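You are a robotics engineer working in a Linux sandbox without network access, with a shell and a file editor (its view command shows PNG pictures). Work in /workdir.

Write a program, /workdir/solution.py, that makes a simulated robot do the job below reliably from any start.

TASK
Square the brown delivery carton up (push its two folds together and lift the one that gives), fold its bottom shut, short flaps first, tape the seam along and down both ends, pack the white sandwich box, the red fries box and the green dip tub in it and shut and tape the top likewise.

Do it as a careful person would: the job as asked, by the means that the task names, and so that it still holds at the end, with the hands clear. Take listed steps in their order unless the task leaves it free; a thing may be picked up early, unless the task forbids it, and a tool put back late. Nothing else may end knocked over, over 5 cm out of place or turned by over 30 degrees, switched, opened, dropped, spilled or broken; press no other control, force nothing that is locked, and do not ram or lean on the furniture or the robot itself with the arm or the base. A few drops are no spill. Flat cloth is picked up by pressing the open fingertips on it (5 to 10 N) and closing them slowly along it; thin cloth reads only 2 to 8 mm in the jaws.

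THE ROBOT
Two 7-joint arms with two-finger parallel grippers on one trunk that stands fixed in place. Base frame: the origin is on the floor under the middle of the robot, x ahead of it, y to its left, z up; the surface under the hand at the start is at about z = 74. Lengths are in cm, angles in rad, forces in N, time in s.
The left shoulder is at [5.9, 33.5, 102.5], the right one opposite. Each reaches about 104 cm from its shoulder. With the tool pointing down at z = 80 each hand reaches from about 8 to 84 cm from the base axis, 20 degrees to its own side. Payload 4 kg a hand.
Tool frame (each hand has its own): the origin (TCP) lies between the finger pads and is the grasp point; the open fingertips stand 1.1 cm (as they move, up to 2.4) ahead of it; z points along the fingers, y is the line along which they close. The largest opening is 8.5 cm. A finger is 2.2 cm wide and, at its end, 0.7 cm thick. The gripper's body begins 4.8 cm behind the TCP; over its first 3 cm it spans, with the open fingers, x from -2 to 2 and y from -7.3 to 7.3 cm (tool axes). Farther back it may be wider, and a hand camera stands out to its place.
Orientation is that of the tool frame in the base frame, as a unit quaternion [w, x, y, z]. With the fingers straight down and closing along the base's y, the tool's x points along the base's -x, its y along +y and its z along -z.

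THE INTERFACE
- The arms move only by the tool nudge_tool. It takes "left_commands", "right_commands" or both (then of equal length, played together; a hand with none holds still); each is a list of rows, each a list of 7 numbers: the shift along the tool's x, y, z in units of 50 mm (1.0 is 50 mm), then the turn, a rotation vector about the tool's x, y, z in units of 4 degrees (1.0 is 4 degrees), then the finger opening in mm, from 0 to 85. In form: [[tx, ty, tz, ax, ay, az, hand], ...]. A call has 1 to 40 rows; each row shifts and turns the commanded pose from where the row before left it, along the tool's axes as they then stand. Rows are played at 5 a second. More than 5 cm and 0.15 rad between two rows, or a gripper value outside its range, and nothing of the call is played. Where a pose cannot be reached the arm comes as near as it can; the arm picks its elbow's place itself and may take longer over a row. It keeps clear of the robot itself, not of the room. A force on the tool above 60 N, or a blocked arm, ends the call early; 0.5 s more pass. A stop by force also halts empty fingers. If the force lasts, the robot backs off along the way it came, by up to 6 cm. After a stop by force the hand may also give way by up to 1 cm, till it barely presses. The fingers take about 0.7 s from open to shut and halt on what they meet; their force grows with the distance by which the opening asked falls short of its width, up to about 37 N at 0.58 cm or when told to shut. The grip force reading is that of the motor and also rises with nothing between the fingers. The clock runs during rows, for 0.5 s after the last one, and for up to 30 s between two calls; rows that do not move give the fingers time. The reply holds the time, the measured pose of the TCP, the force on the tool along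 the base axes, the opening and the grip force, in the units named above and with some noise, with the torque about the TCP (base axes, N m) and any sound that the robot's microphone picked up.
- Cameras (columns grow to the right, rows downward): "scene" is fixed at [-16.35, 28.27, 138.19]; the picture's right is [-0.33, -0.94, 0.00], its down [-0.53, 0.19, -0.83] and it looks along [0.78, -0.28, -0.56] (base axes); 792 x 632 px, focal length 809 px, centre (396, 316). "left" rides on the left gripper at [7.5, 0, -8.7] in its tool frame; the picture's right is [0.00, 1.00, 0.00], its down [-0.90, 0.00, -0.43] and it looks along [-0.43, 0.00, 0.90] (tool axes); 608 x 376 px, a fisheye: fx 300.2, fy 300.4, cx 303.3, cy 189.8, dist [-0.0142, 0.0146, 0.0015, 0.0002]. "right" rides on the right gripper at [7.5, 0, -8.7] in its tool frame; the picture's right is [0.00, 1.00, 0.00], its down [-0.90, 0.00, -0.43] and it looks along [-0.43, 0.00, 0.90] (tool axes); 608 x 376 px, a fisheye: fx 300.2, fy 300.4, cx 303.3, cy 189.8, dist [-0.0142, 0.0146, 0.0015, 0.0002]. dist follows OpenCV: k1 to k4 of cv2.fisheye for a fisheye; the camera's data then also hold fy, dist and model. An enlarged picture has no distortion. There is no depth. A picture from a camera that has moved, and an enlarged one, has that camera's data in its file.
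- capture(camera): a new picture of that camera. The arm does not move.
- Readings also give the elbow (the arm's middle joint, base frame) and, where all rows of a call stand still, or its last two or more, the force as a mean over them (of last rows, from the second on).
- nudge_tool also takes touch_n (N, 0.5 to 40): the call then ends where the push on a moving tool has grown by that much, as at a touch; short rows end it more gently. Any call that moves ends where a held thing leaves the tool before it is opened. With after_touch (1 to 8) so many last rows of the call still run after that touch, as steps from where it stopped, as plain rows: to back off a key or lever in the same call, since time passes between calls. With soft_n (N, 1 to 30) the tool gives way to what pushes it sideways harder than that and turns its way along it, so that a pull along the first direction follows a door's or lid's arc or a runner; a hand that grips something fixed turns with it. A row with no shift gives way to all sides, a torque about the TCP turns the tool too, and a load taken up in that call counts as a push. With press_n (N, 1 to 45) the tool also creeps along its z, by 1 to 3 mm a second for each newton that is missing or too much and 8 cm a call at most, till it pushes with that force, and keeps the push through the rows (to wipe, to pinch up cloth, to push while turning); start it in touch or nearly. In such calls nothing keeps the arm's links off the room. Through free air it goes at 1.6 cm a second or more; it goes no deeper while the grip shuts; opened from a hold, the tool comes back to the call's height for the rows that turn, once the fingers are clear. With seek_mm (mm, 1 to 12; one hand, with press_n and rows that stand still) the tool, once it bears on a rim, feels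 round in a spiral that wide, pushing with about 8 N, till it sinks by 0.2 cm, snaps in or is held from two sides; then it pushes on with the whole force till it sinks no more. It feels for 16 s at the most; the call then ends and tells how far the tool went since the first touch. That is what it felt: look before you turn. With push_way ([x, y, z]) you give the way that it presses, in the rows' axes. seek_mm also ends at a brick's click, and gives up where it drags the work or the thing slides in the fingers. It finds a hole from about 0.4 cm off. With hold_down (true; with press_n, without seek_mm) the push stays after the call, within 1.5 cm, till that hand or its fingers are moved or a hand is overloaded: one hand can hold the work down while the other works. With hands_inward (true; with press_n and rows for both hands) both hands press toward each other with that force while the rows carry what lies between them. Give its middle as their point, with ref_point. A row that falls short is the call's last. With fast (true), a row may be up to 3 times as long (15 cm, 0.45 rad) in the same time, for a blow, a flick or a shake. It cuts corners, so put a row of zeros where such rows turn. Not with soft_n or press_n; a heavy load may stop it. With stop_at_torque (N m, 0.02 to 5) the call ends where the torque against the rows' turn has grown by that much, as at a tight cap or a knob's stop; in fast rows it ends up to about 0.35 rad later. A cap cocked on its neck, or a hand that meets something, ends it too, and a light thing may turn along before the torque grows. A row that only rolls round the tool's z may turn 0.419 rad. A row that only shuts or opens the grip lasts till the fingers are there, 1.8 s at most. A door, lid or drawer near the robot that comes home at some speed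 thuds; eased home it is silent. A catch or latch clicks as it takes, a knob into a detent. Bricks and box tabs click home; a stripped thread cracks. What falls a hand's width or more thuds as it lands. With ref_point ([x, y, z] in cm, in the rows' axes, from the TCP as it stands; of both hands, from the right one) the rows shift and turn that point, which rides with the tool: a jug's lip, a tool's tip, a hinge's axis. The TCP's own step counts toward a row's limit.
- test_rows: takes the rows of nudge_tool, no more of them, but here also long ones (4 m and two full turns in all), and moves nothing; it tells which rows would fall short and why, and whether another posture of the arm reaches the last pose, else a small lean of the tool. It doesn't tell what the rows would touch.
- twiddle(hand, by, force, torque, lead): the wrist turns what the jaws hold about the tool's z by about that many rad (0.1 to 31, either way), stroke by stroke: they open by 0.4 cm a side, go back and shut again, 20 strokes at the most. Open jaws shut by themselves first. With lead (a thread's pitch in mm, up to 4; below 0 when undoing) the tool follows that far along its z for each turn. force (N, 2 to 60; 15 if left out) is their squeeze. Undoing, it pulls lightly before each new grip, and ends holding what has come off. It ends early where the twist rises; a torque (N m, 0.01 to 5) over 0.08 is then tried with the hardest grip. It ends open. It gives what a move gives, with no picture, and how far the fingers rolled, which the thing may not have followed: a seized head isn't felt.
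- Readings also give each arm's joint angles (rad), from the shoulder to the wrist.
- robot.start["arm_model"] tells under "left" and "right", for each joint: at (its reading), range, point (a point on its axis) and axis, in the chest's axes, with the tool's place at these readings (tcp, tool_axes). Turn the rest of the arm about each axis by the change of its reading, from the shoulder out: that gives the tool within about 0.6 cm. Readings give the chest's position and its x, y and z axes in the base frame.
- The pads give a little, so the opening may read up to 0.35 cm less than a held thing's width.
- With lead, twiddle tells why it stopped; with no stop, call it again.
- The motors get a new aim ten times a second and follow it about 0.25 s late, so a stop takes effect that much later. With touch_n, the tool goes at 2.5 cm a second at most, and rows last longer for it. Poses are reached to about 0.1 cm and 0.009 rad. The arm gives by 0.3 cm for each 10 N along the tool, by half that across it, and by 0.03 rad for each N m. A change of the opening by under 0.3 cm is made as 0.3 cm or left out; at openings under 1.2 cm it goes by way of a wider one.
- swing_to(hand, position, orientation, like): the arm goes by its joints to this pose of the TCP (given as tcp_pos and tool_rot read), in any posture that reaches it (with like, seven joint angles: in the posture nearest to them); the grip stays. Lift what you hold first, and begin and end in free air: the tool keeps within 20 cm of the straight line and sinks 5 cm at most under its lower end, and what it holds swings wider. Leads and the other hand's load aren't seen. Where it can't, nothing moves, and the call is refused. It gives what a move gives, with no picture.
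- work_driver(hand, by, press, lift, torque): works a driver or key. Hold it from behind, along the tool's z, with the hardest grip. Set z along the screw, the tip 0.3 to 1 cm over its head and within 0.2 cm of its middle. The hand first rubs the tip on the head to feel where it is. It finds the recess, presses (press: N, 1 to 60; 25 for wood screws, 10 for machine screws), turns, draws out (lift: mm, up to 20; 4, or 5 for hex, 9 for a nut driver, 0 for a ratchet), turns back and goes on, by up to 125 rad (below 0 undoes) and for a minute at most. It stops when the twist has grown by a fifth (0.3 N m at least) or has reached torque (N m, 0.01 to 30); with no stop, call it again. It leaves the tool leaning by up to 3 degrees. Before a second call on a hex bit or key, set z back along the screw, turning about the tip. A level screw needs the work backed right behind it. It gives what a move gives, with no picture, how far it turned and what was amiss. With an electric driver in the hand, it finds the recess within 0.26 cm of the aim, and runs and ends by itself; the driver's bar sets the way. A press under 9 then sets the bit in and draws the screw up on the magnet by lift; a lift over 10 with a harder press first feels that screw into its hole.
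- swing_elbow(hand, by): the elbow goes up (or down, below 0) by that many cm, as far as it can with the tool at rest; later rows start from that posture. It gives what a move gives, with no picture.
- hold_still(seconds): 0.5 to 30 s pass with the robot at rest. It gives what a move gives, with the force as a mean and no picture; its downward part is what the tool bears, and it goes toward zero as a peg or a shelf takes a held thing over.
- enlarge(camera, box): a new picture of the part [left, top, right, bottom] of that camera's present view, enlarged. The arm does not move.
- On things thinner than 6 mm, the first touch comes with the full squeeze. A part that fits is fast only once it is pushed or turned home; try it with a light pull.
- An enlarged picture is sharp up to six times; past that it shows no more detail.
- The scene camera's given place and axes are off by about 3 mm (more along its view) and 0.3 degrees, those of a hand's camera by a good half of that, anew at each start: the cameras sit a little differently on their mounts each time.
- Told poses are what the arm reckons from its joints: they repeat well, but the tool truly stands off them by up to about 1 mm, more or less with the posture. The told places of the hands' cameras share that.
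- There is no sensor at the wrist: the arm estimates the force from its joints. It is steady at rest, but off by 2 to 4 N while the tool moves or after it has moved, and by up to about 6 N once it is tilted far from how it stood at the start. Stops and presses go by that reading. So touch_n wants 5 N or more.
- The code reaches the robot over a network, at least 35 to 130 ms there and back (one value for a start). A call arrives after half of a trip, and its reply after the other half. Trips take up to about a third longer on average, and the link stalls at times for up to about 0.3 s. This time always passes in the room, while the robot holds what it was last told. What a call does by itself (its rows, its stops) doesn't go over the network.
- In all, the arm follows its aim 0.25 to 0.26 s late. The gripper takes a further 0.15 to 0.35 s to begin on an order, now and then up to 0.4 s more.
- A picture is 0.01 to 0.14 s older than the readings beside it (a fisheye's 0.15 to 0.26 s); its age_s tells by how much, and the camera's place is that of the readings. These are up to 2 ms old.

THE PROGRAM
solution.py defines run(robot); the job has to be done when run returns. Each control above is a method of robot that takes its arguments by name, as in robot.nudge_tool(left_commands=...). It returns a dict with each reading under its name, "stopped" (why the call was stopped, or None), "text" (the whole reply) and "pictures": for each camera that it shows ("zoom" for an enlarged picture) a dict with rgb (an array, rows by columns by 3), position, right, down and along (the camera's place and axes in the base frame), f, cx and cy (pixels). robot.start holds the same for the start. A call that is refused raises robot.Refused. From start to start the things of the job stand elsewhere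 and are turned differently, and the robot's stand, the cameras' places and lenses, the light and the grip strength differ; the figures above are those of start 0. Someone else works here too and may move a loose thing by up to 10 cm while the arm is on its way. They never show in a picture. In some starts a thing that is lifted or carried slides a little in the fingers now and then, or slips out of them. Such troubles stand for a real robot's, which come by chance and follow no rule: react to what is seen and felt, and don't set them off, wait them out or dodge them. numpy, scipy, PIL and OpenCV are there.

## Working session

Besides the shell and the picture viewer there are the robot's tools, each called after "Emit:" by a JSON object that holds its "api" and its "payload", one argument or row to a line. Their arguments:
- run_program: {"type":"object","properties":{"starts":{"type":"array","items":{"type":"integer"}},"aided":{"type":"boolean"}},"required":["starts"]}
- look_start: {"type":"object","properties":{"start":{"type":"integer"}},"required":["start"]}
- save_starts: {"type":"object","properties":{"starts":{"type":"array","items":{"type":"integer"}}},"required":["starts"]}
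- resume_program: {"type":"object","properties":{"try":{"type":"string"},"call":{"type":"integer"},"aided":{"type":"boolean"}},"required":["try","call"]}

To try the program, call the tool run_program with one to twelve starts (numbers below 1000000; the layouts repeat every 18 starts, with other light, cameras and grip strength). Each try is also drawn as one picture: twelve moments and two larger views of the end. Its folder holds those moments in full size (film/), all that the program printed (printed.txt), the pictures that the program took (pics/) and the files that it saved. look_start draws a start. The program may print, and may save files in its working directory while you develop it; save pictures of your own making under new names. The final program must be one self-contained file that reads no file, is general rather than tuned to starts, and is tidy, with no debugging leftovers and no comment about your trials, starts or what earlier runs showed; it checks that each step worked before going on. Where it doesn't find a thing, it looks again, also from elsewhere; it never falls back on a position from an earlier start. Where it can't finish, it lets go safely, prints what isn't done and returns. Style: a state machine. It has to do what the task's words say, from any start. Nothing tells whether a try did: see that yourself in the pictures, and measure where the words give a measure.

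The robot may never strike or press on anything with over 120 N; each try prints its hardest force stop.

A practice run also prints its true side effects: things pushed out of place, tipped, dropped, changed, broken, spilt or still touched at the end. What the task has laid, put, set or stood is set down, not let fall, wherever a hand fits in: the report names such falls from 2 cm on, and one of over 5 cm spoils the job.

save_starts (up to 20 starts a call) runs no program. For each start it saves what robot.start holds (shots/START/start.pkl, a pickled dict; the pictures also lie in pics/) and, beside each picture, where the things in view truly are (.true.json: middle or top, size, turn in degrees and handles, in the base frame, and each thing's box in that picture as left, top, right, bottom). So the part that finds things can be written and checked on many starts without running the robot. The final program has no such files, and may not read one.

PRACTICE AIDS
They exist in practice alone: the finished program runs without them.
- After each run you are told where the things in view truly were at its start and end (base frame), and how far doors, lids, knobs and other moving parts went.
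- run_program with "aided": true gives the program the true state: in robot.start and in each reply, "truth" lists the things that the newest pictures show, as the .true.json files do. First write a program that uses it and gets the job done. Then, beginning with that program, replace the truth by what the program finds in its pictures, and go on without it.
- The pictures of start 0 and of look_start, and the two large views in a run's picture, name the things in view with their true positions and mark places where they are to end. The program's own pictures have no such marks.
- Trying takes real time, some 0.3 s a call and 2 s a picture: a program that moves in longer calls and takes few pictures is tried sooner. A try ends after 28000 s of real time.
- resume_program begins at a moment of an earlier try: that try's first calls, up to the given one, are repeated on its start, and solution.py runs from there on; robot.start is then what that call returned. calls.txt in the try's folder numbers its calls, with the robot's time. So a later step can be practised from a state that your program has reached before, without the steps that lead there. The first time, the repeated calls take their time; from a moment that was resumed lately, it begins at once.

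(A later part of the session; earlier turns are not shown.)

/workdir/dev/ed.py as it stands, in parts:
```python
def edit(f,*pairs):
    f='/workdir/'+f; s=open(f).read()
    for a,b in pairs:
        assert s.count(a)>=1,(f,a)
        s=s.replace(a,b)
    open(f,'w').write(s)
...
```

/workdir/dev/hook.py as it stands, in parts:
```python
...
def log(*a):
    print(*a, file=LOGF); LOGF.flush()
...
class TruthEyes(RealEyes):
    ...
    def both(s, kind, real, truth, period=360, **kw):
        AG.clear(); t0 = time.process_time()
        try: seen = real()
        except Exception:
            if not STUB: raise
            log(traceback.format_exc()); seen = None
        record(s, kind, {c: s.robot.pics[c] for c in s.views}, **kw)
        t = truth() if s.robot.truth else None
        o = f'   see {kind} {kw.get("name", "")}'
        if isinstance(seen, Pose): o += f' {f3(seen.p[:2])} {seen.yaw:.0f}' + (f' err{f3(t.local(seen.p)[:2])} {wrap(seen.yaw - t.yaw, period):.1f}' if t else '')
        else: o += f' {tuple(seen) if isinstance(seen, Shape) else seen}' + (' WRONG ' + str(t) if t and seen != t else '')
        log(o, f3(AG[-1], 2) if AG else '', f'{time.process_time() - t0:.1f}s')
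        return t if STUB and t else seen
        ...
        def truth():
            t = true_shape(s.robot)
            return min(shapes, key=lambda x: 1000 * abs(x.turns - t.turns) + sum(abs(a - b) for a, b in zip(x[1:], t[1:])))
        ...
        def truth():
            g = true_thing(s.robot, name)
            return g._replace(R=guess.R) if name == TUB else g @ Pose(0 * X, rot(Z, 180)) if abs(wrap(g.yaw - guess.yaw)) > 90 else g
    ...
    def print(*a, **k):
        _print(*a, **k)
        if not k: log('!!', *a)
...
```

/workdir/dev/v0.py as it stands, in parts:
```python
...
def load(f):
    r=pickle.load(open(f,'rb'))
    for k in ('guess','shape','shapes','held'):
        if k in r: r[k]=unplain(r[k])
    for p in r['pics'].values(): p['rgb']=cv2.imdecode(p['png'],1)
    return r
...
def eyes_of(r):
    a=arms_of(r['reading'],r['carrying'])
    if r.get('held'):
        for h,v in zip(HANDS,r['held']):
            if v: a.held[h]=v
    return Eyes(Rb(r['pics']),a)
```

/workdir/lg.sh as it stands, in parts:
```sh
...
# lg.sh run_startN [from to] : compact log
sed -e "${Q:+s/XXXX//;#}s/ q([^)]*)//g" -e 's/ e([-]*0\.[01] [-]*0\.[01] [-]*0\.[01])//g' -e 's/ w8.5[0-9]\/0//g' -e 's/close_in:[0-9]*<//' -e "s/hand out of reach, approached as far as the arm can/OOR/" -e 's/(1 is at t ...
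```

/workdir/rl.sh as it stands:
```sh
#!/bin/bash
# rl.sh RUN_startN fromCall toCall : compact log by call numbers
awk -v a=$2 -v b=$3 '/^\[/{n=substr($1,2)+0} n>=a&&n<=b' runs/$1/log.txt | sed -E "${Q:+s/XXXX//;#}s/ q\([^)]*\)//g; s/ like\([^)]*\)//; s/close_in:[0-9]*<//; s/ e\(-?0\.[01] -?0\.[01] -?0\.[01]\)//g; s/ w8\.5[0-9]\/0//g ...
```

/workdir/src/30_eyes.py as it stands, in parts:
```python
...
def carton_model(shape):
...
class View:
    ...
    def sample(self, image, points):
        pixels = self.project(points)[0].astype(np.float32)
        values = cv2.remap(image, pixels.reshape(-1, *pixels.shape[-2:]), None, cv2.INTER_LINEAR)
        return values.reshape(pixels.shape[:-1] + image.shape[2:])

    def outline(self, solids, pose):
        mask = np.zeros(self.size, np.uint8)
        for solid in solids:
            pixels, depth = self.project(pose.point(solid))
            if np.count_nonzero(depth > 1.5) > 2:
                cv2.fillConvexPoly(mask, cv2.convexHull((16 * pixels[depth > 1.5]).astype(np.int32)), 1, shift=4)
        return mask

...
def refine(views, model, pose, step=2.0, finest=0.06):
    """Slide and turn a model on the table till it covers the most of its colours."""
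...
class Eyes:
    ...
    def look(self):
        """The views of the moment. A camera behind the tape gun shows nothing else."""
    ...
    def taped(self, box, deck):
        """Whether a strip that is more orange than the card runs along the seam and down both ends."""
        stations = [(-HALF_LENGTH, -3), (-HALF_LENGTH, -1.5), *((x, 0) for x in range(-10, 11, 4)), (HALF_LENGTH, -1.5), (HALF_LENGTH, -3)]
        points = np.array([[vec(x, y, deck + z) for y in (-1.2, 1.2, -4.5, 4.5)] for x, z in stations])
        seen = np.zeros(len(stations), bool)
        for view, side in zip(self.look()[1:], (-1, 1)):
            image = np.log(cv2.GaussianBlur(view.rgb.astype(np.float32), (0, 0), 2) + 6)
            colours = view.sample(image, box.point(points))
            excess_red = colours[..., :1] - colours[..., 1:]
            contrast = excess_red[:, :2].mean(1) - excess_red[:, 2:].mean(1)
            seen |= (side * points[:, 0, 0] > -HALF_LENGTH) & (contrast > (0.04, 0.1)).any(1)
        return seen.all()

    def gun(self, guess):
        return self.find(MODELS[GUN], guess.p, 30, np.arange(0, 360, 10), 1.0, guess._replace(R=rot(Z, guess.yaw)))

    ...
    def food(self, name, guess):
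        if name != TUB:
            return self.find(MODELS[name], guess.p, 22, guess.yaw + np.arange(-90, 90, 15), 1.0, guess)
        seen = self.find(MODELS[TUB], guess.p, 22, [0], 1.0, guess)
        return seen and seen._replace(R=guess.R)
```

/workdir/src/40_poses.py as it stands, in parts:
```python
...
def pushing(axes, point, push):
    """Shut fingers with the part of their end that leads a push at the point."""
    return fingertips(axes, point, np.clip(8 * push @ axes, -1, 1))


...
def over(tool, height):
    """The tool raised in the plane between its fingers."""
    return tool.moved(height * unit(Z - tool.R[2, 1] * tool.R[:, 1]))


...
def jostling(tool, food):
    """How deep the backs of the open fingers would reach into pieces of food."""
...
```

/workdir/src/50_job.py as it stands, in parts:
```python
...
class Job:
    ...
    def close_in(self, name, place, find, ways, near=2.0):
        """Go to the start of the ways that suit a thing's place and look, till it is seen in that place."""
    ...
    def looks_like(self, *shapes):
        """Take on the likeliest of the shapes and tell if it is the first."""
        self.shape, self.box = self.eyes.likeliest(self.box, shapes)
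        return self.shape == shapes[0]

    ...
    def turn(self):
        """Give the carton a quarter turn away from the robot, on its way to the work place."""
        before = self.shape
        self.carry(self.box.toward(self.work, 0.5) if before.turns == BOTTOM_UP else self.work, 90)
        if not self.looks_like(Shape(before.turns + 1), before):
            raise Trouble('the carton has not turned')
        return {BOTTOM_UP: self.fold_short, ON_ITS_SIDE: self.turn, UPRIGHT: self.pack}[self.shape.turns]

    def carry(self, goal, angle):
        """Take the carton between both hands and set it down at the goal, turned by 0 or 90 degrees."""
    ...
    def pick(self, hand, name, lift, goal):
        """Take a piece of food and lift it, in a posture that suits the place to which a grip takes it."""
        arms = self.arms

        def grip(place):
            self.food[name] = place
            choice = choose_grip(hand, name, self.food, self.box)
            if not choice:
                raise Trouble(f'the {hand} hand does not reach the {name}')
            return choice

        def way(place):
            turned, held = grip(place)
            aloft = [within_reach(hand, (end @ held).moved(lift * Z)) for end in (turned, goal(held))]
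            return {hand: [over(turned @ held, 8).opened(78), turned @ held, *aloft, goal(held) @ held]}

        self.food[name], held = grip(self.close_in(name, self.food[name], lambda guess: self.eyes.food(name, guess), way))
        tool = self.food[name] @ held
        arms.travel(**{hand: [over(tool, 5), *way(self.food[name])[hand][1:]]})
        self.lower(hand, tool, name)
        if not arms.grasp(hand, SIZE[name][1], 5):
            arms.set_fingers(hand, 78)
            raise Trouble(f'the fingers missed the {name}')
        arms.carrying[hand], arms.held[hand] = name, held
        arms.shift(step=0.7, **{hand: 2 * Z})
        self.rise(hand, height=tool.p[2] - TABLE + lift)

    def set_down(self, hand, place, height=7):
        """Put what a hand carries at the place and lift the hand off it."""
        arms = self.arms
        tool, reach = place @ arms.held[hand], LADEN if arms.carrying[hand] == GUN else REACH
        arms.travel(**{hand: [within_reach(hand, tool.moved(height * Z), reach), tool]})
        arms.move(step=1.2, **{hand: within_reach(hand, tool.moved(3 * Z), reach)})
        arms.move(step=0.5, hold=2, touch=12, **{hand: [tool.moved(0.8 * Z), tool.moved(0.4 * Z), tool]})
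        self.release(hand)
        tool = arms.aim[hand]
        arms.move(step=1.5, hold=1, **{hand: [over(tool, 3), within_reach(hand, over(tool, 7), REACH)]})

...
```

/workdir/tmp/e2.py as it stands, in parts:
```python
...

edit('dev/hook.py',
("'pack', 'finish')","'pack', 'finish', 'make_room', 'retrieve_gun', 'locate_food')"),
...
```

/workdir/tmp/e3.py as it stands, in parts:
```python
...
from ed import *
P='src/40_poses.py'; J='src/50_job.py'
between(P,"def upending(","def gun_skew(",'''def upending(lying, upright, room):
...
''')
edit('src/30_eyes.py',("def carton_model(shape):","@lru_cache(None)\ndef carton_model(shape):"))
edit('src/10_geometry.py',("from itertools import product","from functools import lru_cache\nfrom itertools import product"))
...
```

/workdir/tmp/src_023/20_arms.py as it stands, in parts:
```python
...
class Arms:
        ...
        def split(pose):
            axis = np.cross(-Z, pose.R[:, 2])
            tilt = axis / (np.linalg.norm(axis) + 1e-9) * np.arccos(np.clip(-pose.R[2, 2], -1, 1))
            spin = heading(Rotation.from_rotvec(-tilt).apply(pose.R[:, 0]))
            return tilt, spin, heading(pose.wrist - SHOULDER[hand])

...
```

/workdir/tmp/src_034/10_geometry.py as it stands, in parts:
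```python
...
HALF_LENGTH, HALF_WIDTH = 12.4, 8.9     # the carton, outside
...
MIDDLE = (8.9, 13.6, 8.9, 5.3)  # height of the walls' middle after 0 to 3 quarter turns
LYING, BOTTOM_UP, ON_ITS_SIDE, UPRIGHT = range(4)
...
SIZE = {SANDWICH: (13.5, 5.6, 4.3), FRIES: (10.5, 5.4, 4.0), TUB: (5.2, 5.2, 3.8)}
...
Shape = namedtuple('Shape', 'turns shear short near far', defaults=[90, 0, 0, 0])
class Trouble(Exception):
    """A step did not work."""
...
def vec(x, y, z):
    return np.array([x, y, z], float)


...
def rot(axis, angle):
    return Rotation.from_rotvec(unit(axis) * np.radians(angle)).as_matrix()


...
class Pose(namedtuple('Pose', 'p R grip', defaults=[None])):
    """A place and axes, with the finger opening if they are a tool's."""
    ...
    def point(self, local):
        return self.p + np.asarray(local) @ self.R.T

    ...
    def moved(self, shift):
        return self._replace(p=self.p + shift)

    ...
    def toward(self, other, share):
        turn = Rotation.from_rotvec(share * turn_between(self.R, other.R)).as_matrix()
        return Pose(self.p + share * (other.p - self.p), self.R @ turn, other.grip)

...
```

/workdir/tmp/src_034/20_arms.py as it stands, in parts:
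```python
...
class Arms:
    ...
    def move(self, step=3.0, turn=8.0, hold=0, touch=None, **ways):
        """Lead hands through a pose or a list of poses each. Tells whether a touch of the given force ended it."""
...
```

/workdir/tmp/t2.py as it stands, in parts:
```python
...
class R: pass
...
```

View /workdir/tmp/m.png

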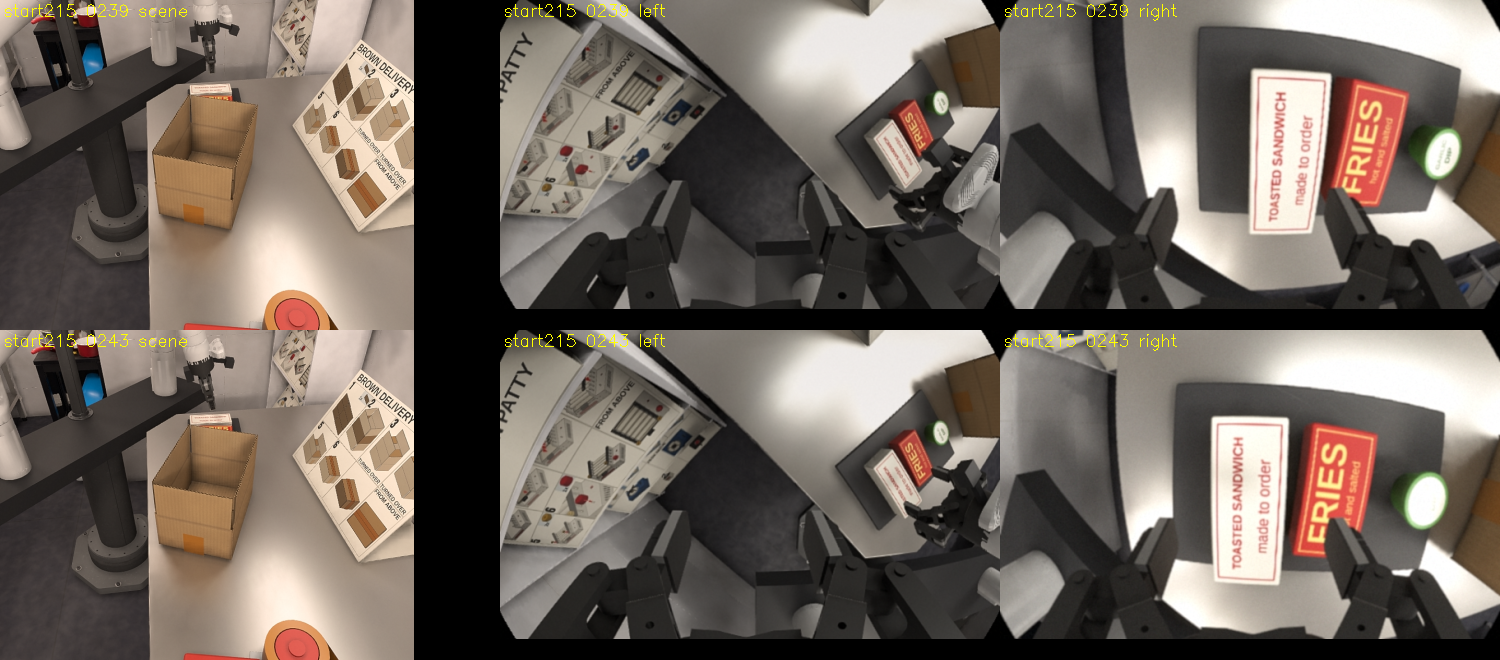

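```bash
cd /workdir && ./rl.sh 035_start211 238 266 | cut -c1-170; echo; grep -n "SLIDE tape" runs/035_start202/log.txt; sed -n '338,352p' runs/035_start202/log.txt | cut -c1-30 | head -3; W=150 ./rl.sh 035_start202 372 392
```

```text
[239] 523s park:544<pack:516 |l p(-70.9 9.9 36.0) F(-0 0 -1) w6.05/0
[240] 530s pick:574 |r p(-33.0 -4.5 12.5) e(-28.8 -3.2 -13.0) F(-0 -1 2) w7.80/0
   see food fries box (44.7 8.4) -48 err(0.2 0.1) 0.2 (0.99 1.00 16904.40) 0.7s
[244] 534s pick:576<pack:517 |r p(-32.9 -4.6 9.3) e(0.1 -0.1 -3.2) F(-2 -1 1) w7.80/0
[245] 537s lower:393<pick:577 |r p(-32.9 -4.7 4.4) e(0.0 -0.1 -4.9) F(-1 -2 1) w7.80/0
[246] 539s pick:578<pack:517 |r p(-32.9 -4.7 4.4) F(-1 -2 1) w5.36/13
[247] 540s pick:582<pack:517 |r p(-32.9 -4.7 6.4) e(-0.0 -0.0 2.0) F(-2 -3 -1) w5.36/12  d(-0.2 0.1) 0 in(1.3 -0.1 1.3)
[248] 542s rise:124<pick:583 |r p(-32.9 -4.7 26.3) e(-0.0 -0.0 19.9) F(-3 0 -1) w5.36/12  d(-0.2 0.1) 0 in(-0.0 -0.1 5.6)
   SLIDE fries box (1.3 -0.1 1.3) -> (-0.0 -0.1 5.6)
[249] 548s find_carton:163 |r p(4.2 -1.4 25.0) e(37.1 3.3 -1.4) F(-0 -1 -1) w5.36/12  d(-0.2 0.1) 0 in(-0.1 0.0 5.5)
   see carton  (64.2 -19.9) -65 err(0.1 0.0) -0.6 (0.88 1.00 69048.40) 0.8s
[253] 552s pack:520 |r p(4.1 -1.3 11.2) e(-0.2 0.2 -13.9) F(-2 -3 2) w5.36/12  d(-0.1 -0.0) 1 in(-0.1 -0.1 5.6)
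[254] 553s pack:521 |r p(4.1 -1.4 11.0) F(-1 -0 2) w5.36/12 STOP stopped in row 3 (right hand): the force on the tool changed by as much as was asked; the commanded pose 
   MOVED sandwich box (62.1 -16.4 76.9) -> (63.0 -16.1 76.9) yaw 27.0 tilt 0
   SLIDE fries box (-0.0 -0.1 5.6) -> (0.6 -0.0 5.2)
!! pack: the fries box does not go in
[255] 555s rise:124<back_off:137 |r p(4.2 -1.3 24.6) e(0.0 0.0 13.6) F(-2 2 -1) w5.36/13  d(0.0 1.0) 2 in(0.7 0.0 5.3)
>> pack at call 255
[256] 561s set_down:589<put_back:600 |r p(-32.7 -4.9 11.4) e(-36.9 -3.5 -13.2) F(-1 -0 0) w5.36/13  d(0.0 1.0) 2 in(0.8 -0.1 5.2)
[257] 562s set_down:590<put_back:600 |r p(-32.7 -5.1 7.5) e(-0.0 -0.2 -3.9) F(-1 -2 2) w5.36/12  d(0.0 1.0) 2 in(2.0 -0.0 4.2)
   SLIDE fries box (0.6 -0.0 5.2) -> (2.0 -0.0 4.2)
[258] 564s set_down:591<put_back:600 |r p(-32.7 -5.0 7.2) e(0.0 0.1 -0.2) F(-0 0 3) w5.36/13 STOP stopped in row 4 (right hand): the force on the tool changed by as much 
[259] 566s release:604<set_down:592 |r p(-32.7 -5.1 7.1) F(-1 -0 2) w6.21/0  d(0.0 1.0) 2
[260] 568s set_down:594<put_back:600 |r p(-32.7 -5.0 14.2) e(0.0 0.0 7.0) F(-1 -3 1) w6.21/0
[261] 571s park:544<pack:516 |l p(-70.9 9.1 36.0) F(0 -1 -1) w6.05/0
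[262] 574s pick:574 |r p(-32.7 -5.1 12.3) e(0.1 -0.1 -1.8) F(-0 -3 -0) w7.80/0
   see food fries box (44.0 9.2) 132 err(-0.0 0.0) -0.8 (0.99 1.00 17923.60) 0.7s
[266] 579s pick:576<pack:517 |r p(-33.8 -5.4 9.4) e(-1.1 -0.3 -2.9) F(-2 -2 1) w7.80/0

160:   SLIDE tape gun (-3.7 1.7 4.0) -> (-4.1 1.7 4.4)
342:   SLIDE tape gun (-3.8 1.8 4.2) -> (-3.3 1.7 4.6)
349:   SLIDE tape gun (-3.3 1.7 4.6) -> (-4.4 1.7 5.4)
[367] 775s take_handle:398<fet
[368] 777s fetch_gun:388 |r p(
>> tape at call 368
[373] 789s tape:448 |l p(-5.5 -0.0 19.3) e(-0.6 -0.5 -5.0) F(2 0 1) w8.00/0  d(0.5 -0.1) -0 in(-3.3 1.7 4.6)
[374] 791s tape:449 |l p(-5.3 0.1 13.2) e(0.2 0.1 -6.1) F(1 2 12) w8.24/4  d(0.5 -0.1) -0 in(-3.4 1.7 4.6)
[375] 793s tape:450 |l p(-5.2 0.1 11.8) e(0.3 0.1 -0.5) F(-2 -0 22) w8.48/10  d(0.5 -0.1) -0 in(-3.4 1.7 4.6)
[376] 796s tape:452 |r e(-1.3 -0.4 -3.7) F(-1 1 -4) ROL(15.55 0.02 -4.48) w2.20/26  d(0.5 -0.1) -0 in(-4.4 1.7 5.4)
   SLIDE tape gun (-3.3 1.7 4.6) -> (-4.4 1.7 5.4)
[377] 797s land:20<tape:453 |r e(-0.8 -0.1 0.1) F(4 1 -3) ROL(14.87 0.03 -4.62) w2.20/27  d(0.5 -0.1) -0 in(-4.5 1.7 5.5)
[378] 798s land:20<tape:453 |r F(6 2 -4) ROL(14.83 0.06 -4.69) w2.20/27  d(0.5 -0.1) -0 in(-4.4 1.8 5.5)
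[379] 799s land:20<tape:453 |r e(0.2 -0.1 0.2) F(6 1 -4) ROL(14.80 0.06 -4.72) w2.20/27
[380] 800s land:20<tape:453 |r e(0.3 -0.1 0.2) F(7 2 -4) ROL(14.74 0.08 -4.78) w2.20/27  d(0.5 -0.1) -0 in(-4.5 1.8 5.5)
[381] 802s land:20<tape:453 |r e(0.4 -0.1 0.2) F(8 2 -4) ROL(14.65 0.06 -4.83) w2.20/27  d(0.5 -0.1) -0 in(-4.4 1.9 5.5)
[382] 804s roll:31<tape:454 |r e(0.6 -0.1 2.3) F(6 -0 -6) ROL(14.51 -0.07 -2.67) w2.24/27 ['rip, snap, rip']  d(0.5 -0.1) -0 in(-4.4 1.9 5.4)
[383] 806s roll:31<tape:454 |r e(0.6 -0.2 2.3) F(7 1 -6) ROL(14.50 -0.10 -0.45) w2.24/26 ['rip']  d(0.5 -0.1) -0 in(-4.5 1.9 5.4)
[384] 812s lift:41<tape:455 |r e(-14.8 -0.1 7.9) F(1 -0 -3) ROL(11.41 -0.06 2.78) w2.20/26  d(0.5 -0.1) -0 in(-4.5 1.8 5.5)
[385] 814s land:20<tape:456 |r e(0.1 -0.1 -0.2) F(1 1 5) ROL(11.39 0.03 2.45) w2.20/26 ['rip']  d(0.5 -0.1) -0 in(-4.5 1.8 5.4)
[386] 816s roll:31<tape:457 |r e(-2.7 -0.0 0.4) F(3 4 7) ROL(8.77 0.07 2.44) w2.20/27
[387] 817s land:20<roll:37 |r e(0.1 -0.0 0.7) F(3 4 10) ROL(8.80 0.13 2.43) w2.20/27
[388] 819s roll:31<tape:457 |r e(-2.5 -0.0 0.9) F(1 2 8) ROL(6.21 0.13 2.45) w2.20/26  d(0.5 -0.1) -0 in(-4.5 1.7 5.5)
[389] 820s land:20<roll:37 |r e(0.2 -0.0 0.9) F(2 2 11) ROL(6.20 0.17 2.42) w2.20/26  d(0.5 -0.1) -0 in(-4.5 1.8 5.4)
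[390] 822s roll:31<tape:457 |r e(-2.6 0.0 1.2) F(1 2 12) ROL(3.44 0.23 2.41) w2.20/27
[391] 824s tape:458 |l p(-5.6 0.0 14.3) e(-0.1 0.0 4.2) F(2 0 0)  d(0.5 -0.1) -0 in(-4.5 1.7 5.4)
[392] 826s tape:459 |l p(-7.4 6.6 16.0) e(-1.9 6.6 1.7) F(2 0 2)  d(0.5 -0.1) -0 in(-4.5 1.8 5.4)
```

```bash
cd /workdir && cat dev/v0.py; cat > tmp/e.py <<'EOF'
import sys; sys.path.insert(0,'dev')
from ed import *
edit('src/30_eyes.py',
("""    def gun(self, guess):
""","""    def tails(self, box, turns):
        \"\"\"How plainly the ends of the bottom's tape show where they are after so many quarter turns.\"\"\"
        stance, plainness = box @ Pose(MIDDLE[turns] * Z, rot(X, -90 * turns)), 0
        for view, side in zip(self.look()[1:], (-1, 1)):
            tints = []
            for across in ((-1.5, -0.5, 0.5, 1.5), (-5.5, -4, 4, 5.5)):
                points = stance.point([[vec(side * HALF_LENGTH, y, z) for y in (-4.5, -3.5, -2.5) for z in across]])
                seen = view.sample(view.maps['brown'], points) > 0.5
                tints += [np.median(view.tint(points)[seen].sum(1))] * int(seen.sum() > 2)
            plainness += tints[0] - tints[1] if len(tints) == 2 else 0
        return plainness

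    def gun(self, guess):
"""),
("""            image = np.log(cv2.GaussianBlur(view.rgb.astype(np.float32), (0, 0), 2) + 6)
            colours = view.sample(image, box.point(points))
            excess_red = colours[..., :1] - colours[..., 1:]
            contrast = excess_red[:, :2].mean(1) - excess_red[:, 2:].mean(1)
""","""            tints = view.tint(box.point(points))
            contrast = tints[:, :2].mean(1) - tints[:, 2:].mean(1)
"""),
("""    def outline(self, solids, pose):
""","""    def tint(self, points):
        \"\"\"How much more red than green and than blue there is at the points.\"\"\"
        colours = self.sample(np.log(cv2.GaussianBlur(self.rgb.astype(np.float32), (0, 0), 2) + 6), points)
        return colours[..., :1] - colours[..., 1:]

    def outline(self, solids, pose):
"""))
edit('dev/hook.py',("t = truth() if s.robot.truth else None","t = truth() if s.robot.truth and ('C' in s.robot.truth or kind in ('gun', 'food', 'down')) else None"))
EOF
python3 tmp/e.py
cat > dev/v29.py <<'EOF'
import collections
rows=collections.defaultdict(list)
for f in sorted(glob.glob(sys.argv[1])):
    r=load(f); sh=r['shapes']
    if len(sh)>2: continue
    e=eyes_of(r); v=e.look()
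    fits=[refine(v,carton_model(s),r['guess'],2.0,0.1) for s in sh]
    key=(r['where'].split('<')[1].split(':')[0],sh[0].turns)
    o=f"{100*(fits[0][1]-fits[1][1])/fits[0][1]:.0f}"
    if key[0]=='turn' and sh[0].turns>1: o+=f"[{e.tails(fits[0][0],sh[0].turns):.2f} {e.tails(fits[0][0],sh[1].turns):.2f}]"
    rows[key].append(o)
for k,v in rows.items(): print(k,' '.join(v))
EOF
(./vt.sh v29 'runs/035_*/look_*likeliest.pkl' > tmp/a.txt &  cp dev/v29.py dev/v30.py; ./vt.sh v30 'runs/029_*/look_*likeliest.pkl' > tmp/b.txt; wait); cat tmp/a.txt tmp/b.txt
```

```text
import pickle,json,time,sys,glob
from PIL import Image
np.set_printoptions(precision=2,suppress=True,linewidth=200)
L=json.load(open('dev/layouts.json'))
TN = {SANDWICH: 'white sandwich box', FRIES: 'red fries box', TUB: 'green dip tub', GUN: 'red tape gun', CARTON:'brown delivery carton'}
class R: pass
ST0=pickle.load(open("shots/0/start.pkl","rb"))
def arms_of(reading,carrying=None):
    r=R(); r.start={**ST0,**reading}; a=Arms(r,None)
    if carrying:
        a.carrying=carrying
        for h,t in carrying.items():
            if t: a.held[h]=gun_grip() if t==GUN else food_grip(t,36 if t==TUB else 5)
    return a
def overlay(v,colour,items=(),raw=False):
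    im=v.rgb.copy()
    if not raw:
        m=v.maps[colour]; im[m>.5]=(im[m>.5]*.5+np.array([255,0,255])*.5).astype(np.uint8); z=np.abs(m)<.01; im[z]=(im[z]*.6+np.array([0,0,255])*.4).astype(np.uint8)
    for model,pose,col in items:
        for solids in model.values():
            cv2.drawContours(im,cv2.findContours(v.outline(solids,pose),cv2.RETR_LIST,cv2.CHAIN_APPROX_NONE)[0],-1,col,1)
    return im
def sheet(ims,cols,w,name='tmp/m.png',labels=None):
    h=int(w*.66); W=np.zeros((h*((len(ims)+cols-1)//cols),w*cols,3),np.uint8)
    for k,im in enumerate(ims):
        s=min(w/im.shape[1],h/im.shape[0]); im=cv2.resize(im,None,fx=s,fy=s,interpolation=cv2.INTER_AREA)[:h,:w]
        if labels: cv2.putText(im,str(labels[k]),(3,16),0,.55,(255,255,0),1)
        W[h*(k//cols):h*(k//cols)+im.shape[0],w*(k%cols):w*(k%cols)+im.shape[1]]=im
    Image.fromarray(W).save(name)
def start_views(s):
    st=pickle.load(open(f'shots/{s}/start.pkl','rb')); a=arms_of(st)
    return [View(st['pictures'][c],a) for c in ('scene','left','right')]

def unplain(v):
    if isinstance(v,tuple) and v and isinstance(v[0],str) and v[0]=='Pose': return Pose(v[1],v[2])
    if isinstance(v,tuple) and v and isinstance(v[0],str) and v[0]=='Shape': return Shape(*v[1:])
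    if isinstance(v,list): return [unplain(x) for x in v]
    return v
def load(f):
    r=pickle.load(open(f,'rb'))
    for k in ('guess','shape','shapes','held'):
        if k in r: r[k]=unplain(r[k])
    for p in r['pics'].values(): p['rgb']=cv2.imdecode(p['png'],1)
    return r
class Rb:
    def __init__(s,pics): s.pics=pics
    def capture(s,camera): return {'pictures':s.pics}
def eyes_of(r):
    a=arms_of(r['reading'],r['carrying'])
    if r.get('held'):
        for h,v in zip(HANDS,r['held']):
            if v: a.held[h]=v
    return Eyes(Rb(r['pics']),a)
('turn', 1) 39 42 39 41 41 38 38 29 38 39 32
('fold_short', 1) 15 16 16 16 16 17 15 15 16 15 16
('fold_long', 1) 8 9 9 10 9 11 9 12 9 11 8 14 9 10 8 10 8 11 9 9 8 14
('inspect', 1) 7 7 7 7 7 8 6 6 6 6 6
('turn', 2) 4[1.04 0.00] 0[0.89 0.00] 2[0.51 0.00] 2[0.95 0.00] 2[0.57 0.00] -1[0.96 0.00] -5[-0.08 0.00] -16[-0.31 -0.00] -15[-0.31 0.00] -15[-0.25 -0.02] 4[1.33 0.00] 2[1.35 0.00] 3[0.89 0.00] 4[0.88 0.00] 1[0.93 0.00]
('turn', 3) 16[1.57 -0.10] 17[1.51 -0.06] 16[1.58 -0.06] 16[1.53 -0.07] 16[1.50 -0.08] 16[1.58 -0.10] 11[1.62 -0.04] 14[1.57 -0.08] 17[1.53 -0.06] 13[1.60 -0.10]
('fold_short', 3) 18 19 18 19 18 18 15 18 19
('fold_long', 3) 10 12 11 12 11 12 11 14 11 14 11 12 10 14 10 13 10 16
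('inspect', 3) 7 8 8 8 8 8 7 6 7 8
('turn', 1) 33 35 33 40 37 31 41 33 40 37 39 33
('fold_short', 1) 14 14 16 15 16 14 16 16 16 15 15 14
('fold_long', 1) 8 12 8 11 9 12 9 12 9 9 8 11 8 9 9 10 9 11 9 10 8 12 8 8
('inspect', 1) 8 6 7 7 8 7 6 7 7 6 6 7
('turn', 2) 3[0.89 0.01] 2[1.06 0.00] 3[1.46 0.00] 4[1.40 0.00] 2[1.04 0.00] 3[1.37 0.00] 3[0.62 0.00] 2[0.86 0.00] 2[1.39 0.00] 3[1.31 0.00] 3[1.81 0.00] 2[0.77 0.00]
('turn', 3) 11[1.61 -0.07] 12[1.56 -0.04] 13[1.59 -0.08] 16[1.56 -0.07] 15[1.58 -0.13] 13[1.60 -0.12] 17[1.49 -0.06] 11[1.49 -0.05] 16[1.52 -0.06] 15[1.54 -0.06] 14[1.58 -0.12] 15[1.50 -0.02]
('fold_short', 3) 16 14 18 18 21 15 19 19 18 18
('fold_long', 3) 10 14 10 14 11 14 11 14 10 12 10 13 11 12 10 14 11 12 10 15
('inspect', 3) 9 5 8 9 8 8 8 7 8 7 8
numpy/_core/fromnumeric.py:3860: RuntimeWarning: Mean of empty slice.
  return _methods._mean(a, axis=axis, dtype=dtype,
numpy/_core/_methods.py:144: RuntimeWarning: invalid value encountered in divide
  ret = ret.dtype.type(ret / rcount)
numpy/_core/fromnumeric.py:3860: RuntimeWarning: Mean of empty slice.
  return _methods._mean(a, axis=axis, dtype=dtype,
numpy/_core/_methods.py:144: RuntimeWarning: invalid value encountered in divide
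  ret = ret.dtype.type(ret / rcount)
```

```bash
cd /workdir && grep -H -B3 -A1 -E '!! .*slipped' runs/0{24,25,26,27,28,29,30,31,35}_*/log.txt 2>/dev/null | sed -E 's/ q\([^)]*\)//g; s/runs\///; s/\/log.txt//; s/=>.* d\(/ d(/; s/ F\([^)]*\)//; s/STOP.*left the tool.*/LEFT/' | grep -v '^--' | grep -v back_off | cut -c1-150 | tail -n 60; grep -H SLIDE runs/0{28,29,31,35}_*/log.txt | grep -v gun | sed 's/runs\///; s/\/log.txt//' | cut -c1-100
```

```text
024_start10-[105] 230s fetch_gun:306 |r p(35.7 15.3 5.2) e(0.1 0.1 2.2) w2.20/33  d(0.0 0.0) 0 t90 in(-3.7 1.8 4.1)
024_start10-[107] 231s rise:67<fetch_gun:307 |r p(34.0 13.4 11.4) e(-1.6 -1.8 6.4) w2.20/34  d(0.0 0.0) 0 t90 in(-3.8 1.8 4.2)
024_start10-[108] 234s close_in:84<find_carton:104 |r p(31.6 8.9 34.2) e(-2.5 -4.7 22.2) LEFT
024_start10:!! tape: the tape gun slipped out of the fingers
024_start10-[337] 669s fetch_gun:306 |r p(35.5 10.2 5.1) e(-0.0 0.0 2.1) w2.20/34  d(0.0 0.0) 0 t90 in(-3.9 1.8 4.1)
024_start10-[339] 670s rise:67<fetch_gun:307 |r p(34.7 9.5 12.2) e(-0.8 -0.7 7.2) LEFT
024_start10-   SLIDE tape gun (-3.9 1.8 4.1) -> (1.4 -2.6 11.8)
024_start10:!! fetch_gun: the tape gun slipped out of the fingers
024_start2-   SLIDE tape gun (1.3 1.8 9.2) -> (-4.8 3.2 3.8)
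024_start2-[122] 257s fetch_gun:301 |r p(31.6 -5.3 3.0) e(0.0 0.0 0.0)  d(-5.8 -0.5) -6 t90 in(-4.7 6.3 5.2)
024_start2-   SLIDE tape gun (-4.8 3.2 3.8) -> (-4.7 6.3 5.2)
024_start2:!! fetch_gun: the tape gun slipped out of the fingers
028_start14-[300] 623s pick:467<pass_on:435 |l p(-26.3 30.8 6.4) e(0.1 -0.0 2.0) w5.35/15  d(-0.2 -0.0) -1 t90 in(-0.7 0.1 1.0)
028_start14-[301] 625s rise:70<pick:468 |l p(-26.3 30.8 12.5) e(0.0 0.1 6.0) w4.91/0 LEFT
028_start14-   SLIDE fries box (-0.7 0.1 1.0) -> (-2.6 0.6 8.9)
028_start14:!! pack: the fries box slipped out of the fingers
028_start16-[298] 596s rise:70<pick:468 |r p(-27.8 -8.3 26.8) e(-0.0 -0.1 20.1) w5.52/21  d(-0.1 -0.1) -1 t90 in(0.9 0.1 1.5)
028_start16-[299] 598s close_in:87<find_carton:107 |r p(-18.8 -5.7 30.3) e(9.0 2.5 3.6) w5.12/0 LEFT
028_start16-   SLIDE sandwich box (0.8 0.0 1.5) -> (-2.0 -1.5 27.3)
028_start16:!! pack: the sandwich box slipped out of the fingers
028_start16-[450] 902s close_in:87<find_carton:107 swing_to |r p(24.1 4.0 51.7) e(-8.6 -0.2 5.9) w2.20/37 like(0.0 -0.0 0.0 0.0 -0.0 -0.0 0.0)  d(-0.3
028_start16-[451] 905s close_in:87<find_carton:107 swing_to |r p(21.9 -0.7 58.7) e(-2.2 -4.6 7.0) w2.20/37 like(0.0 -0.0 0.1 0.0 -0.1 -0.0 0.0)  d(-0.
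028_start16-[452] 907s close_in:87<find_carton:107 swing_to |r p(27.8 0.1 45.3) e(5.9 0.8 -13.4) like(0.0 -0.3 0.1 0.0 -0.1 -0.0 -0.1) LEFT
028_start16:!! tape: the tape gun slipped out of the fingers
028_start7-[111] 252s close_in:87<find_carton:107 swing_to |r p(19.8 -5.2 65.2) e(-6.9 -2.0 9.6) w2.21/38 like(0.0 -0.0 0.0 0.0 -0.0 0.0 0.0)  d(0.1 -
028_start7-[112] 254s close_in:87<find_carton:107 swing_to |r p(29.9 0.0 39.8) e(10.1 5.3 -25.4) like(-0.0 -0.0 -0.0 0.0 0.0 -0.0 -0.0) LEFT
028_start7-   SLIDE tape gun (-4.3 1.7 4.5) -> (-21.5 23.3 22.4)
028_start7:!! tape: the tape gun slipped out of the fingers
029_start10-[210] 467s pick:527<pack:463 |r p(-37.6 14.7 6.7) e(-0.0 -0.0 2.0) w5.52/19  d(-1.2 0.1) -1 t90 in(-0.4 -0.0 1.4)
029_start10-[211] 468s rise:118<pick:528 |r p(-37.2 13.2 17.0) e(0.4 -1.5 10.3) w5.12/0 LEFT
029_start10-   SLIDE sandwich box (-0.4 -0.0 1.4) -> (-2.8 0.4 13.4)
029_start10:!! pack: the sandwich box slipped out of the fingers
029_start10-[280] 584s rise:118<pick:528 |r p(-44.0 7.1 26.2) e(0.1 0.0 20.0) w5.12/13
029_start10-[281] 586s close_in:137<find_carton:157 |r p(-38.1 6.3 27.9) e(6.0 -0.7 1.7) w4.68/0 LEFT
029_start10-   SLIDE dip tub (-0.8 -0.0 0.9) -> (-25.1 -0.7 14.0)
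029_start10:!! pack: the dip tub slipped out of the fingers
029_start13-[225] 491s pick:527<pack:463 |r p(-35.8 5.3 6.7) e(0.1 -0.1 2.0) w5.63/25  d(-0.3 -0.0) -2 t90 in(1.4 -0.1 1.5)
029_start13-[226] 492s rise:118<pick:528 |r p(-35.9 5.4 15.5) e(0.0 0.0 8.8) w5.15/0 LEFT
029_start13-   SLIDE sandwich box (1.4 -0.1 1.5) -> (0.4 -0.0 12.3)
029_start13:!! pack: the sandwich box slipped out of the fingers
029_start13-[270] 567s rise:118<pick:528 |r p(-33.1 -4.2 26.4) e(0.0 -0.0 20.0) w5.32/24  d(-0.1 0.1) -0 t90 in(1.2 -0.1 1.4)
029_start13-[271] 570s close_in:137<find_carton:157 |r p(-17.8 -3.0 29.8) e(15.3 1.2 3.4) w4.65/0 LEFT
029_start13-   SLIDE fries box (1.1 -0.1 1.4) -> (-0.7 -1.0 27.8)
029_start13:!! pack: the fries box slipped out of the fingers
029_start7-[243] 507s pick:522<pass_on:496 |l p(-18.8 42.0 4.8) e(0.0 0.1 -4.9) w7.84/0
029_start7-[244] 509s pick:523<pass_on:496 |l p(-18.8 42.0 4.9) e(0.0 0.0 0.2) w6.75/32
029_start7-[245] 511s pick:527<pass_on:496 |l p(-18.8 42.0 6.7) e(0.0 0.0 2.0) w5.04/0 LEFT
029_start7:!! pack: the sandwich box slipped out of the fingers
028_start14:   SLIDE fries box (-0.7 0.1 1.0) -> (-2.6 0.6 8.9)
028_start16:   SLIDE sandwich box (0.8 0.0 1.5) -> (-2.0 -1.5 27.3)
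028_start16:   SLIDE dip tub (-0.8 0.1 0.8) -> (-1.2 0.1 -0.1)
029_start10:   SLIDE sandwich box (-0.4 -0.0 1.4) -> (-2.8 0.4 13.4)
029_start10:   SLIDE dip tub (-0.8 -0.0 0.9) -> (-25.1 -0.7 14.0)
029_start13:   SLIDE sandwich box (1.4 -0.1 1.5) -> (0.4 -0.0 12.3)
029_start13:   SLIDE fries box (1.1 -0.1 1.4) -> (-0.7 -1.0 27.8)
029_start16:   SLIDE fries box (0.8 0.1 1.3) -> (0.4 0.2 3.9)
029_start16:   SLIDE fries box (0.4 0.2 3.9) -> (0.8 0.1 3.7)
029_start3:   SLIDE fries box (0.1 3.0 3.4) -> (-0.8 2.8 23.3)
029_start3:   SLIDE fries box (-0.8 2.8 23.3) -> (-7.3 -48.2 21.2)
029_start3:   SLIDE fries box (-7.3 -48.2 21.2) -> (-6.2 -47.8 7.6)
029_start3:   SLIDE fries box (-6.2 -47.8 7.6) -> (-5.6 -47.8 1.1)
029_start3:   SLIDE fries box (-5.6 -47.8 1.1) -> (-5.6 -43.2 0.6)
035_start211:   SLIDE fries box (1.3 -0.1 1.3) -> (-0.0 -0.1 5.6)
035_start211:   SLIDE fries box (-0.0 -0.1 5.6) -> (0.6 -0.0 5.2)
035_start211:   SLIDE fries box (0.6 -0.0 5.2) -> (2.0 -0.0 4.2)
035_start214:   SLIDE dip tub (-0.7 -0.0 0.9) -> (-1.4 0.0 1.8)
```

```bash
cd /workdir && cat > tmp/e.py <<'EOF'
import sys; sys.path.insert(0,'dev')
from ed import *
edit('src/30_eyes.py',
("""            tints = []
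            for across in ((-1.5, -0.5, 0.5, 1.5), (-5.5, -4, 4, 5.5)):
                points = stance.point([[vec(side * HALF_LENGTH, y, z) for y in (-4.5, -3.5, -2.5) for z in across]])
                seen = view.sample(view.maps['brown'], points) > 0.5
                tints += [np.median(view.tint(points)[seen].sum(1))] * int(seen.sum() > 2)
            plainness += tints[0] - tints[1] if len(tints) == 2 else 0
        return plainness
""","""            points = stance.point([[vec(side * HALF_LENGTH, y, z) for y in (-4.5, -3.5, -2.5) for z in across]
                                   for across in ((-1.5, -0.5, 0.5, 1.5), (-5.5, -4, 4, 5.5))])
            tints, seen = view.tint(points).sum(2), view.sample(view.maps['brown'], points) > 0.5
            if seen.sum(1).min() > 2:
                plainness += np.median(tints[0, seen[0]]) - np.median(tints[1, seen[1]])
        return plainness
"""))
edit('src/50_job.py',
("""        before = self.shape
        self.carry(self.box.toward(self.work, 0.5) if before.turns == BOTTOM_UP else self.work, 90)
        if not self.looks_like(Shape(before.turns + 1), before):
            raise Trouble('the carton has not turned')
""","""        before, after = self.shape, Shape(self.shape.turns + 1)
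        self.carry(self.box.toward(self.work, 0.5) if before.turns == BOTTOM_UP else self.work, 90)
        if before.turns == LYING:
            self.looks_like(after, before)
        else:
            self.looks_like(after)
            self.shape = max(after, before, key=lambda shape: self.eyes.tails(self.box, shape.turns))
        if self.shape != after:
            raise Trouble('the carton has not turned')
"""),
("""        self.food[name], held = grip(self.close_in(name, self.food[name], lambda guess: self.eyes.food(name, guess), way))
        tool = self.food[name] @ held
""","""        place = self.close_in(name, self.food[name], lambda guess: self.eyes.food(name, guess), way)
        others = {other: self.eyes.food(other, guess) or guess for other, guess in self.food.items() if other != name}
        self.food.update(others)
        self.food[name], held = grip(place)
        tool = self.food[name] @ held
        if jostling(tool, others) > 0.2:
            self.draw_aside(hand, name, tool, others)
            raise Trouble(f'the {name} stood too close to its neighbour')
"""),
("""    def set_down(self, hand, place, height=7):
""","""    def draw_aside(self, hand, name, tool, others):
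        \"\"\"Slide a piece of food away from the others with shut fingers on its top.\"\"\"
        arms, place = self.arms, self.food[name]
        shift = min((3 * side * place.R[:, 1] for side in (-1, 1)), key=lambda shift: jostling(tool.moved(shift), others))
        tip = pushing(tool.R, place.point(SIZE[name][2] * Z) - 0.4 * shift, -Z)
        arms.move(hold=3, **{hand: over(tip, 3)})
        arms.move(step=0.2, touch=6, **{hand: tip.moved(-1.5 * Z)})
        arms.move(step=0.4, **{hand: [arms.aim[hand].moved(share * shift - 0.15 * Z) for share in (0, 1)]})
        self.food[name] = place.moved(shift)

    def set_down(self, hand, place, height=7):
"""))
EOF
python3 tmp/e.py; cat dry.sh; cat dev/dry.py | head -120
```

```text
#!/bin/bash
cd /workdir; cat src/*.py > tmp/t_dry$$.py; echo 'import os' >> tmp/t_dry$$.py; cat dev/v0.py dev/dry.py >> tmp/t_dry$$.py; OMP_NUM_THREADS=1 python3 tmp/t_dry$$.py "$@"; rm tmp/t_dry$$.py
# kinematic dry run of the whole job on the known layouts
import traceback
GUNS={0:(92,-28,33),1:(70,-66,18),2:(100,-32,48),3:(96,-36,40),4:(94,-37,45),5:(96,-38,30),6:(92,-31,46),7:(71,-64,-17),8:(91,-35,53),9:(67,-66,12),10:(95,-37,45),11:(95,-34,22),12:(66,-58,-1),13:(95,-37,39),14:(71,-63,-1),15:(77,-58,-1),16:(95,-37,41),17:(99,-36,55)}
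E=json.load(open('dev/edges.json')); V=os.environ.get('V')
def stack():
    f=sys._getframe(1); out=[]
    while f:
        if isinstance(f.f_locals.get('self'),Job) and f.f_code.co_name not in ('lead','go','run','<lambda>','close_in','find_carton'): out.append(f.f_code.co_name)
        f=f.f_back
    return out
class Fake:
    class Refused(Exception): pass
    def __init__(s,st):
        s.link={h:Linkage(st,h) for h in HANDS}; s.q={h:np.array(st[h+'_joint angles'],float) for h in HANDS}
        s.cmd={h:s.link[h].poses(s.q[h][None])[0] for h in HANDS}; s.grip=dict.fromkeys(HANDS,85); s.t=0; s.notes=[]; s.swings=0; s.ts=0; s.job=None
        s.start={**st,**s.reply()}; s.worst={}
    def reply(s,text=''):
        r={'text':text+'\nheard: rip snap','stopped':None,'time_s':s.t}; st=stack()
        for h in HANDS:
            p,R,P,_=s.link[h].forward(s.q[h][None]); x,y,z,w=Rotation.from_matrix(R[0]).as_quat(); wd=s.grip[h]/10
            if 'fold_long' in st and h=='left': wd=max(wd,.45)
            if ('pick' in st or s.job and s.job.arms.carrying[h]) and wd<7: wd+=.4
            if h=='right' and s.job and ('take_handle' in st or 'fetch_gun' in st or s.job.arms.carrying[h]==GUN): wd=max(wd,2.2)
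            r.update({h+'_tcp_pos':p[0],h+'_tool_rot':[w,x,y,z],h+'_joint angles':s.q[h],h+'_elbow':P[0,3],h+'_width':wd,h+'_finger_force':20,h+'_ft_force':[0,0,0]})
        return r
    def note(s,key,v):
        s.worst[key]=max(s.worst.get(key,-9),v)
    def nudge_tool(s,touch_n=None,**c):
        n=len(next(iter(c.values()))); s.t+=.6; where='<'.join(stack()[:2])
        for k in range(n):
            s.t+=.2; text=''
            for key,rows in c.items():
                h=key[:-9]; row=np.array(rows[k]); assert np.linalg.norm(row[:3])<=1 and np.radians(4)*np.linalg.norm(row[3:6])<=.15 and 0<=row[6]<=85,row
                s.cmd[h]=s.cmd[h]@Pose(5*row[:3],Rotation.from_rotvec(np.radians(4)*row[3:6]).as_matrix()); s.grip[h]=row[6]
                q,m=s.link[h].approach(s.q[h][None],s.cmd[h],5); s.q[h]=q[0]; d,a=s.link[h].poses(q)[0].gap(s.cmd[h])
                if not 'travel' in [f.name for f in traceback.extract_stack()]:
                    s.note((where,h[0],'lim'),(np.abs(q[0])-s.link[h].ends+.25).max()); s.note((where,h[0],'sing'),.2-abs(q[0][5]))
                if d>.4 or a>2:
                    text+=f'{h} hand out of reach, approached: row {k+1} (\n'; s.cmd[h]=s.link[h].poses(q)[0]; s.notes.append(f'short {where} {h[0]} {d:.1f} {a:.0f} q{q[0].round(1)}')
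            if os.environ.get('Q') and re.search(os.environ['Q'],where) and 'right_commands' in c and k%3==0: print('     ',where,k,s.q['right'].round(1),s.job.box.local(s.cmd['right'].p).round(0))
            if text: break
        return s.reply(text)
    def swing_to(s,hand,position,orientation,like):
        w,x,y,z=orientation; g=Pose(np.array(position),Rotation.from_quat([x,y,z,w]).as_matrix())
        q,m=s.link[hand].approach(np.array([like]),g,20); dt=1+2.8*np.abs(q[0]-s.q[hand]).max(); s.t+=dt; s.ts+=dt; s.swings+=1
        s.q[hand]=q[0]; s.cmd[hand]=s.link[hand].poses(q)[0]
        if V: print('     swing',hand,q[0].round(1),f'{dt:.0f}s')
        return s.reply()
    def hold_still(s,seconds): s.t+=seconds; return s.reply()
class Eyes:
    def __init__(s,robot,arms): s.r=robot
    def survey(s):
        l=L[str(START)]; f={n:Pose.on_table(*l[TN[n]]['centre'][:2],l[TN[n]]['yaw'],BOARD*(n!=CARTON)) for n in (CARTON,*SIZE)}
        f[GUN]=Pose.on_table(*GUNS[START],3); return f
    def table_edge(s,flat):
        a,d=E[str(START)]; R=rot(Z,a); return Pose(R[:,1]*d+TABLE*Z,R)
    def carton(s,g,shape): return g.moved(3*g.R[:,0]) if 'make_room' in stack() and s.r.job.box.local(s.r.job.arms.aim['left'].p)[0]>-10 and g.gap(s.r.job.bench.flat)[0]<1 else g
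    def likeliest(s,box,shapes): return shapes[0],box
    def gun(s,g): return g
    def food(s,n,g): return g
    def __getattr__(s,n): return lambda *a:True
Arms.spread=lambda s,b:1
_di=Job.draw_in
def draw_in(s):
    print(' draw',s.bench.flat.local(s.box.p)[0].round(),overreach(s.box),end=''); return _di(s)
Job.draw_in=draw_in
_up=upending
def upending(l,u,room):
    w=_up(l,u,room)
    if stack()[0]=='tape':
        b=placed(thing_balls(GUN), gun_grip().inverse()); j=room.__self__
        print(' up',j.box.local(w[4].p).round(0),'%.1f'%min((room(placed(b,p)[:,:3])-b[:,3]).min() for p in w),end='')
    return w
Roller.load=lambda s:9
Arms.lag=lambda s,h:(lambda j:j.box.R[:,0]*.37*max(0,13.6-(j.box.inverse()@s.aim[h]@s.held[h].inverse()).point(ROLLER)[0])+.35*Z)(s.robot.job)
_travel=Arms.travel; _arc=Arms._arc; _risk=Arms._risk; RISKS=[]
def risk(s,h,p):
    r=_risk(s,h,p); RISKS.append(r); return r
Arms._risk=risk
_swing=Arms._swing; _move=Arms.move
def swing(s,h,q,g):
    if s.carrying[h]: s.robot.notes.append(f'LADEN SWING {stack()[:2]} {h} {s.carrying[h]} {s.joints(h).round(1)} -> {q.round(1)}')
    RISKS.clear(); _swing(s,h,q,g); s.robot.note(('<'.join(stack()[:2]),h[0],'swingrisk'),min(RISKS)-1.5)
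Arms._swing=swing
def travel(s,**w):
    where='<'.join(stack()[:2]); start=dict(s.aim); n=s.robot.swings
    rk={h:_risk(s,h,_arc(s,h,listed(w[h])[0])) for h in w}
    _travel(s,**w)
    for h in w:
        way=listed(w[h]); st=s.linkage[h].strain(s.joints(h)[None],s._dense(h,way[0],way))[0]
        s.robot.note((where,h[0],'strain'),st-1.5)
        if s.robot.swings==n: s.robot.note((where,h[0],'risk'),rk[h]-1.5)
        if V: print(f'  {where} {h[0]} q{s.joints(h).round(1)} strain {st:.1f} risk {rk[h]:.1f}')
Arms.travel=travel
for START in map(int,sys.argv[1:] or range(18)):
    t0=time.time(); r=Fake(pickle.load(open(f'shots/{START}/start.pkl','rb'))); j=r.job=Job(r); print('==',START,end=' '); j.run(j.survey)
    print(f'  {r.t:.0f}s swings {r.swings} {r.ts:.0f}s cpu {time.time()-t0:.0f}', '; '.join(f'{a} {h} {k} {v:.1f}' for (a,h,k),v in r.worst.items() if v>.05))
    for n in r.notes[:5]: print('    ',n)
```

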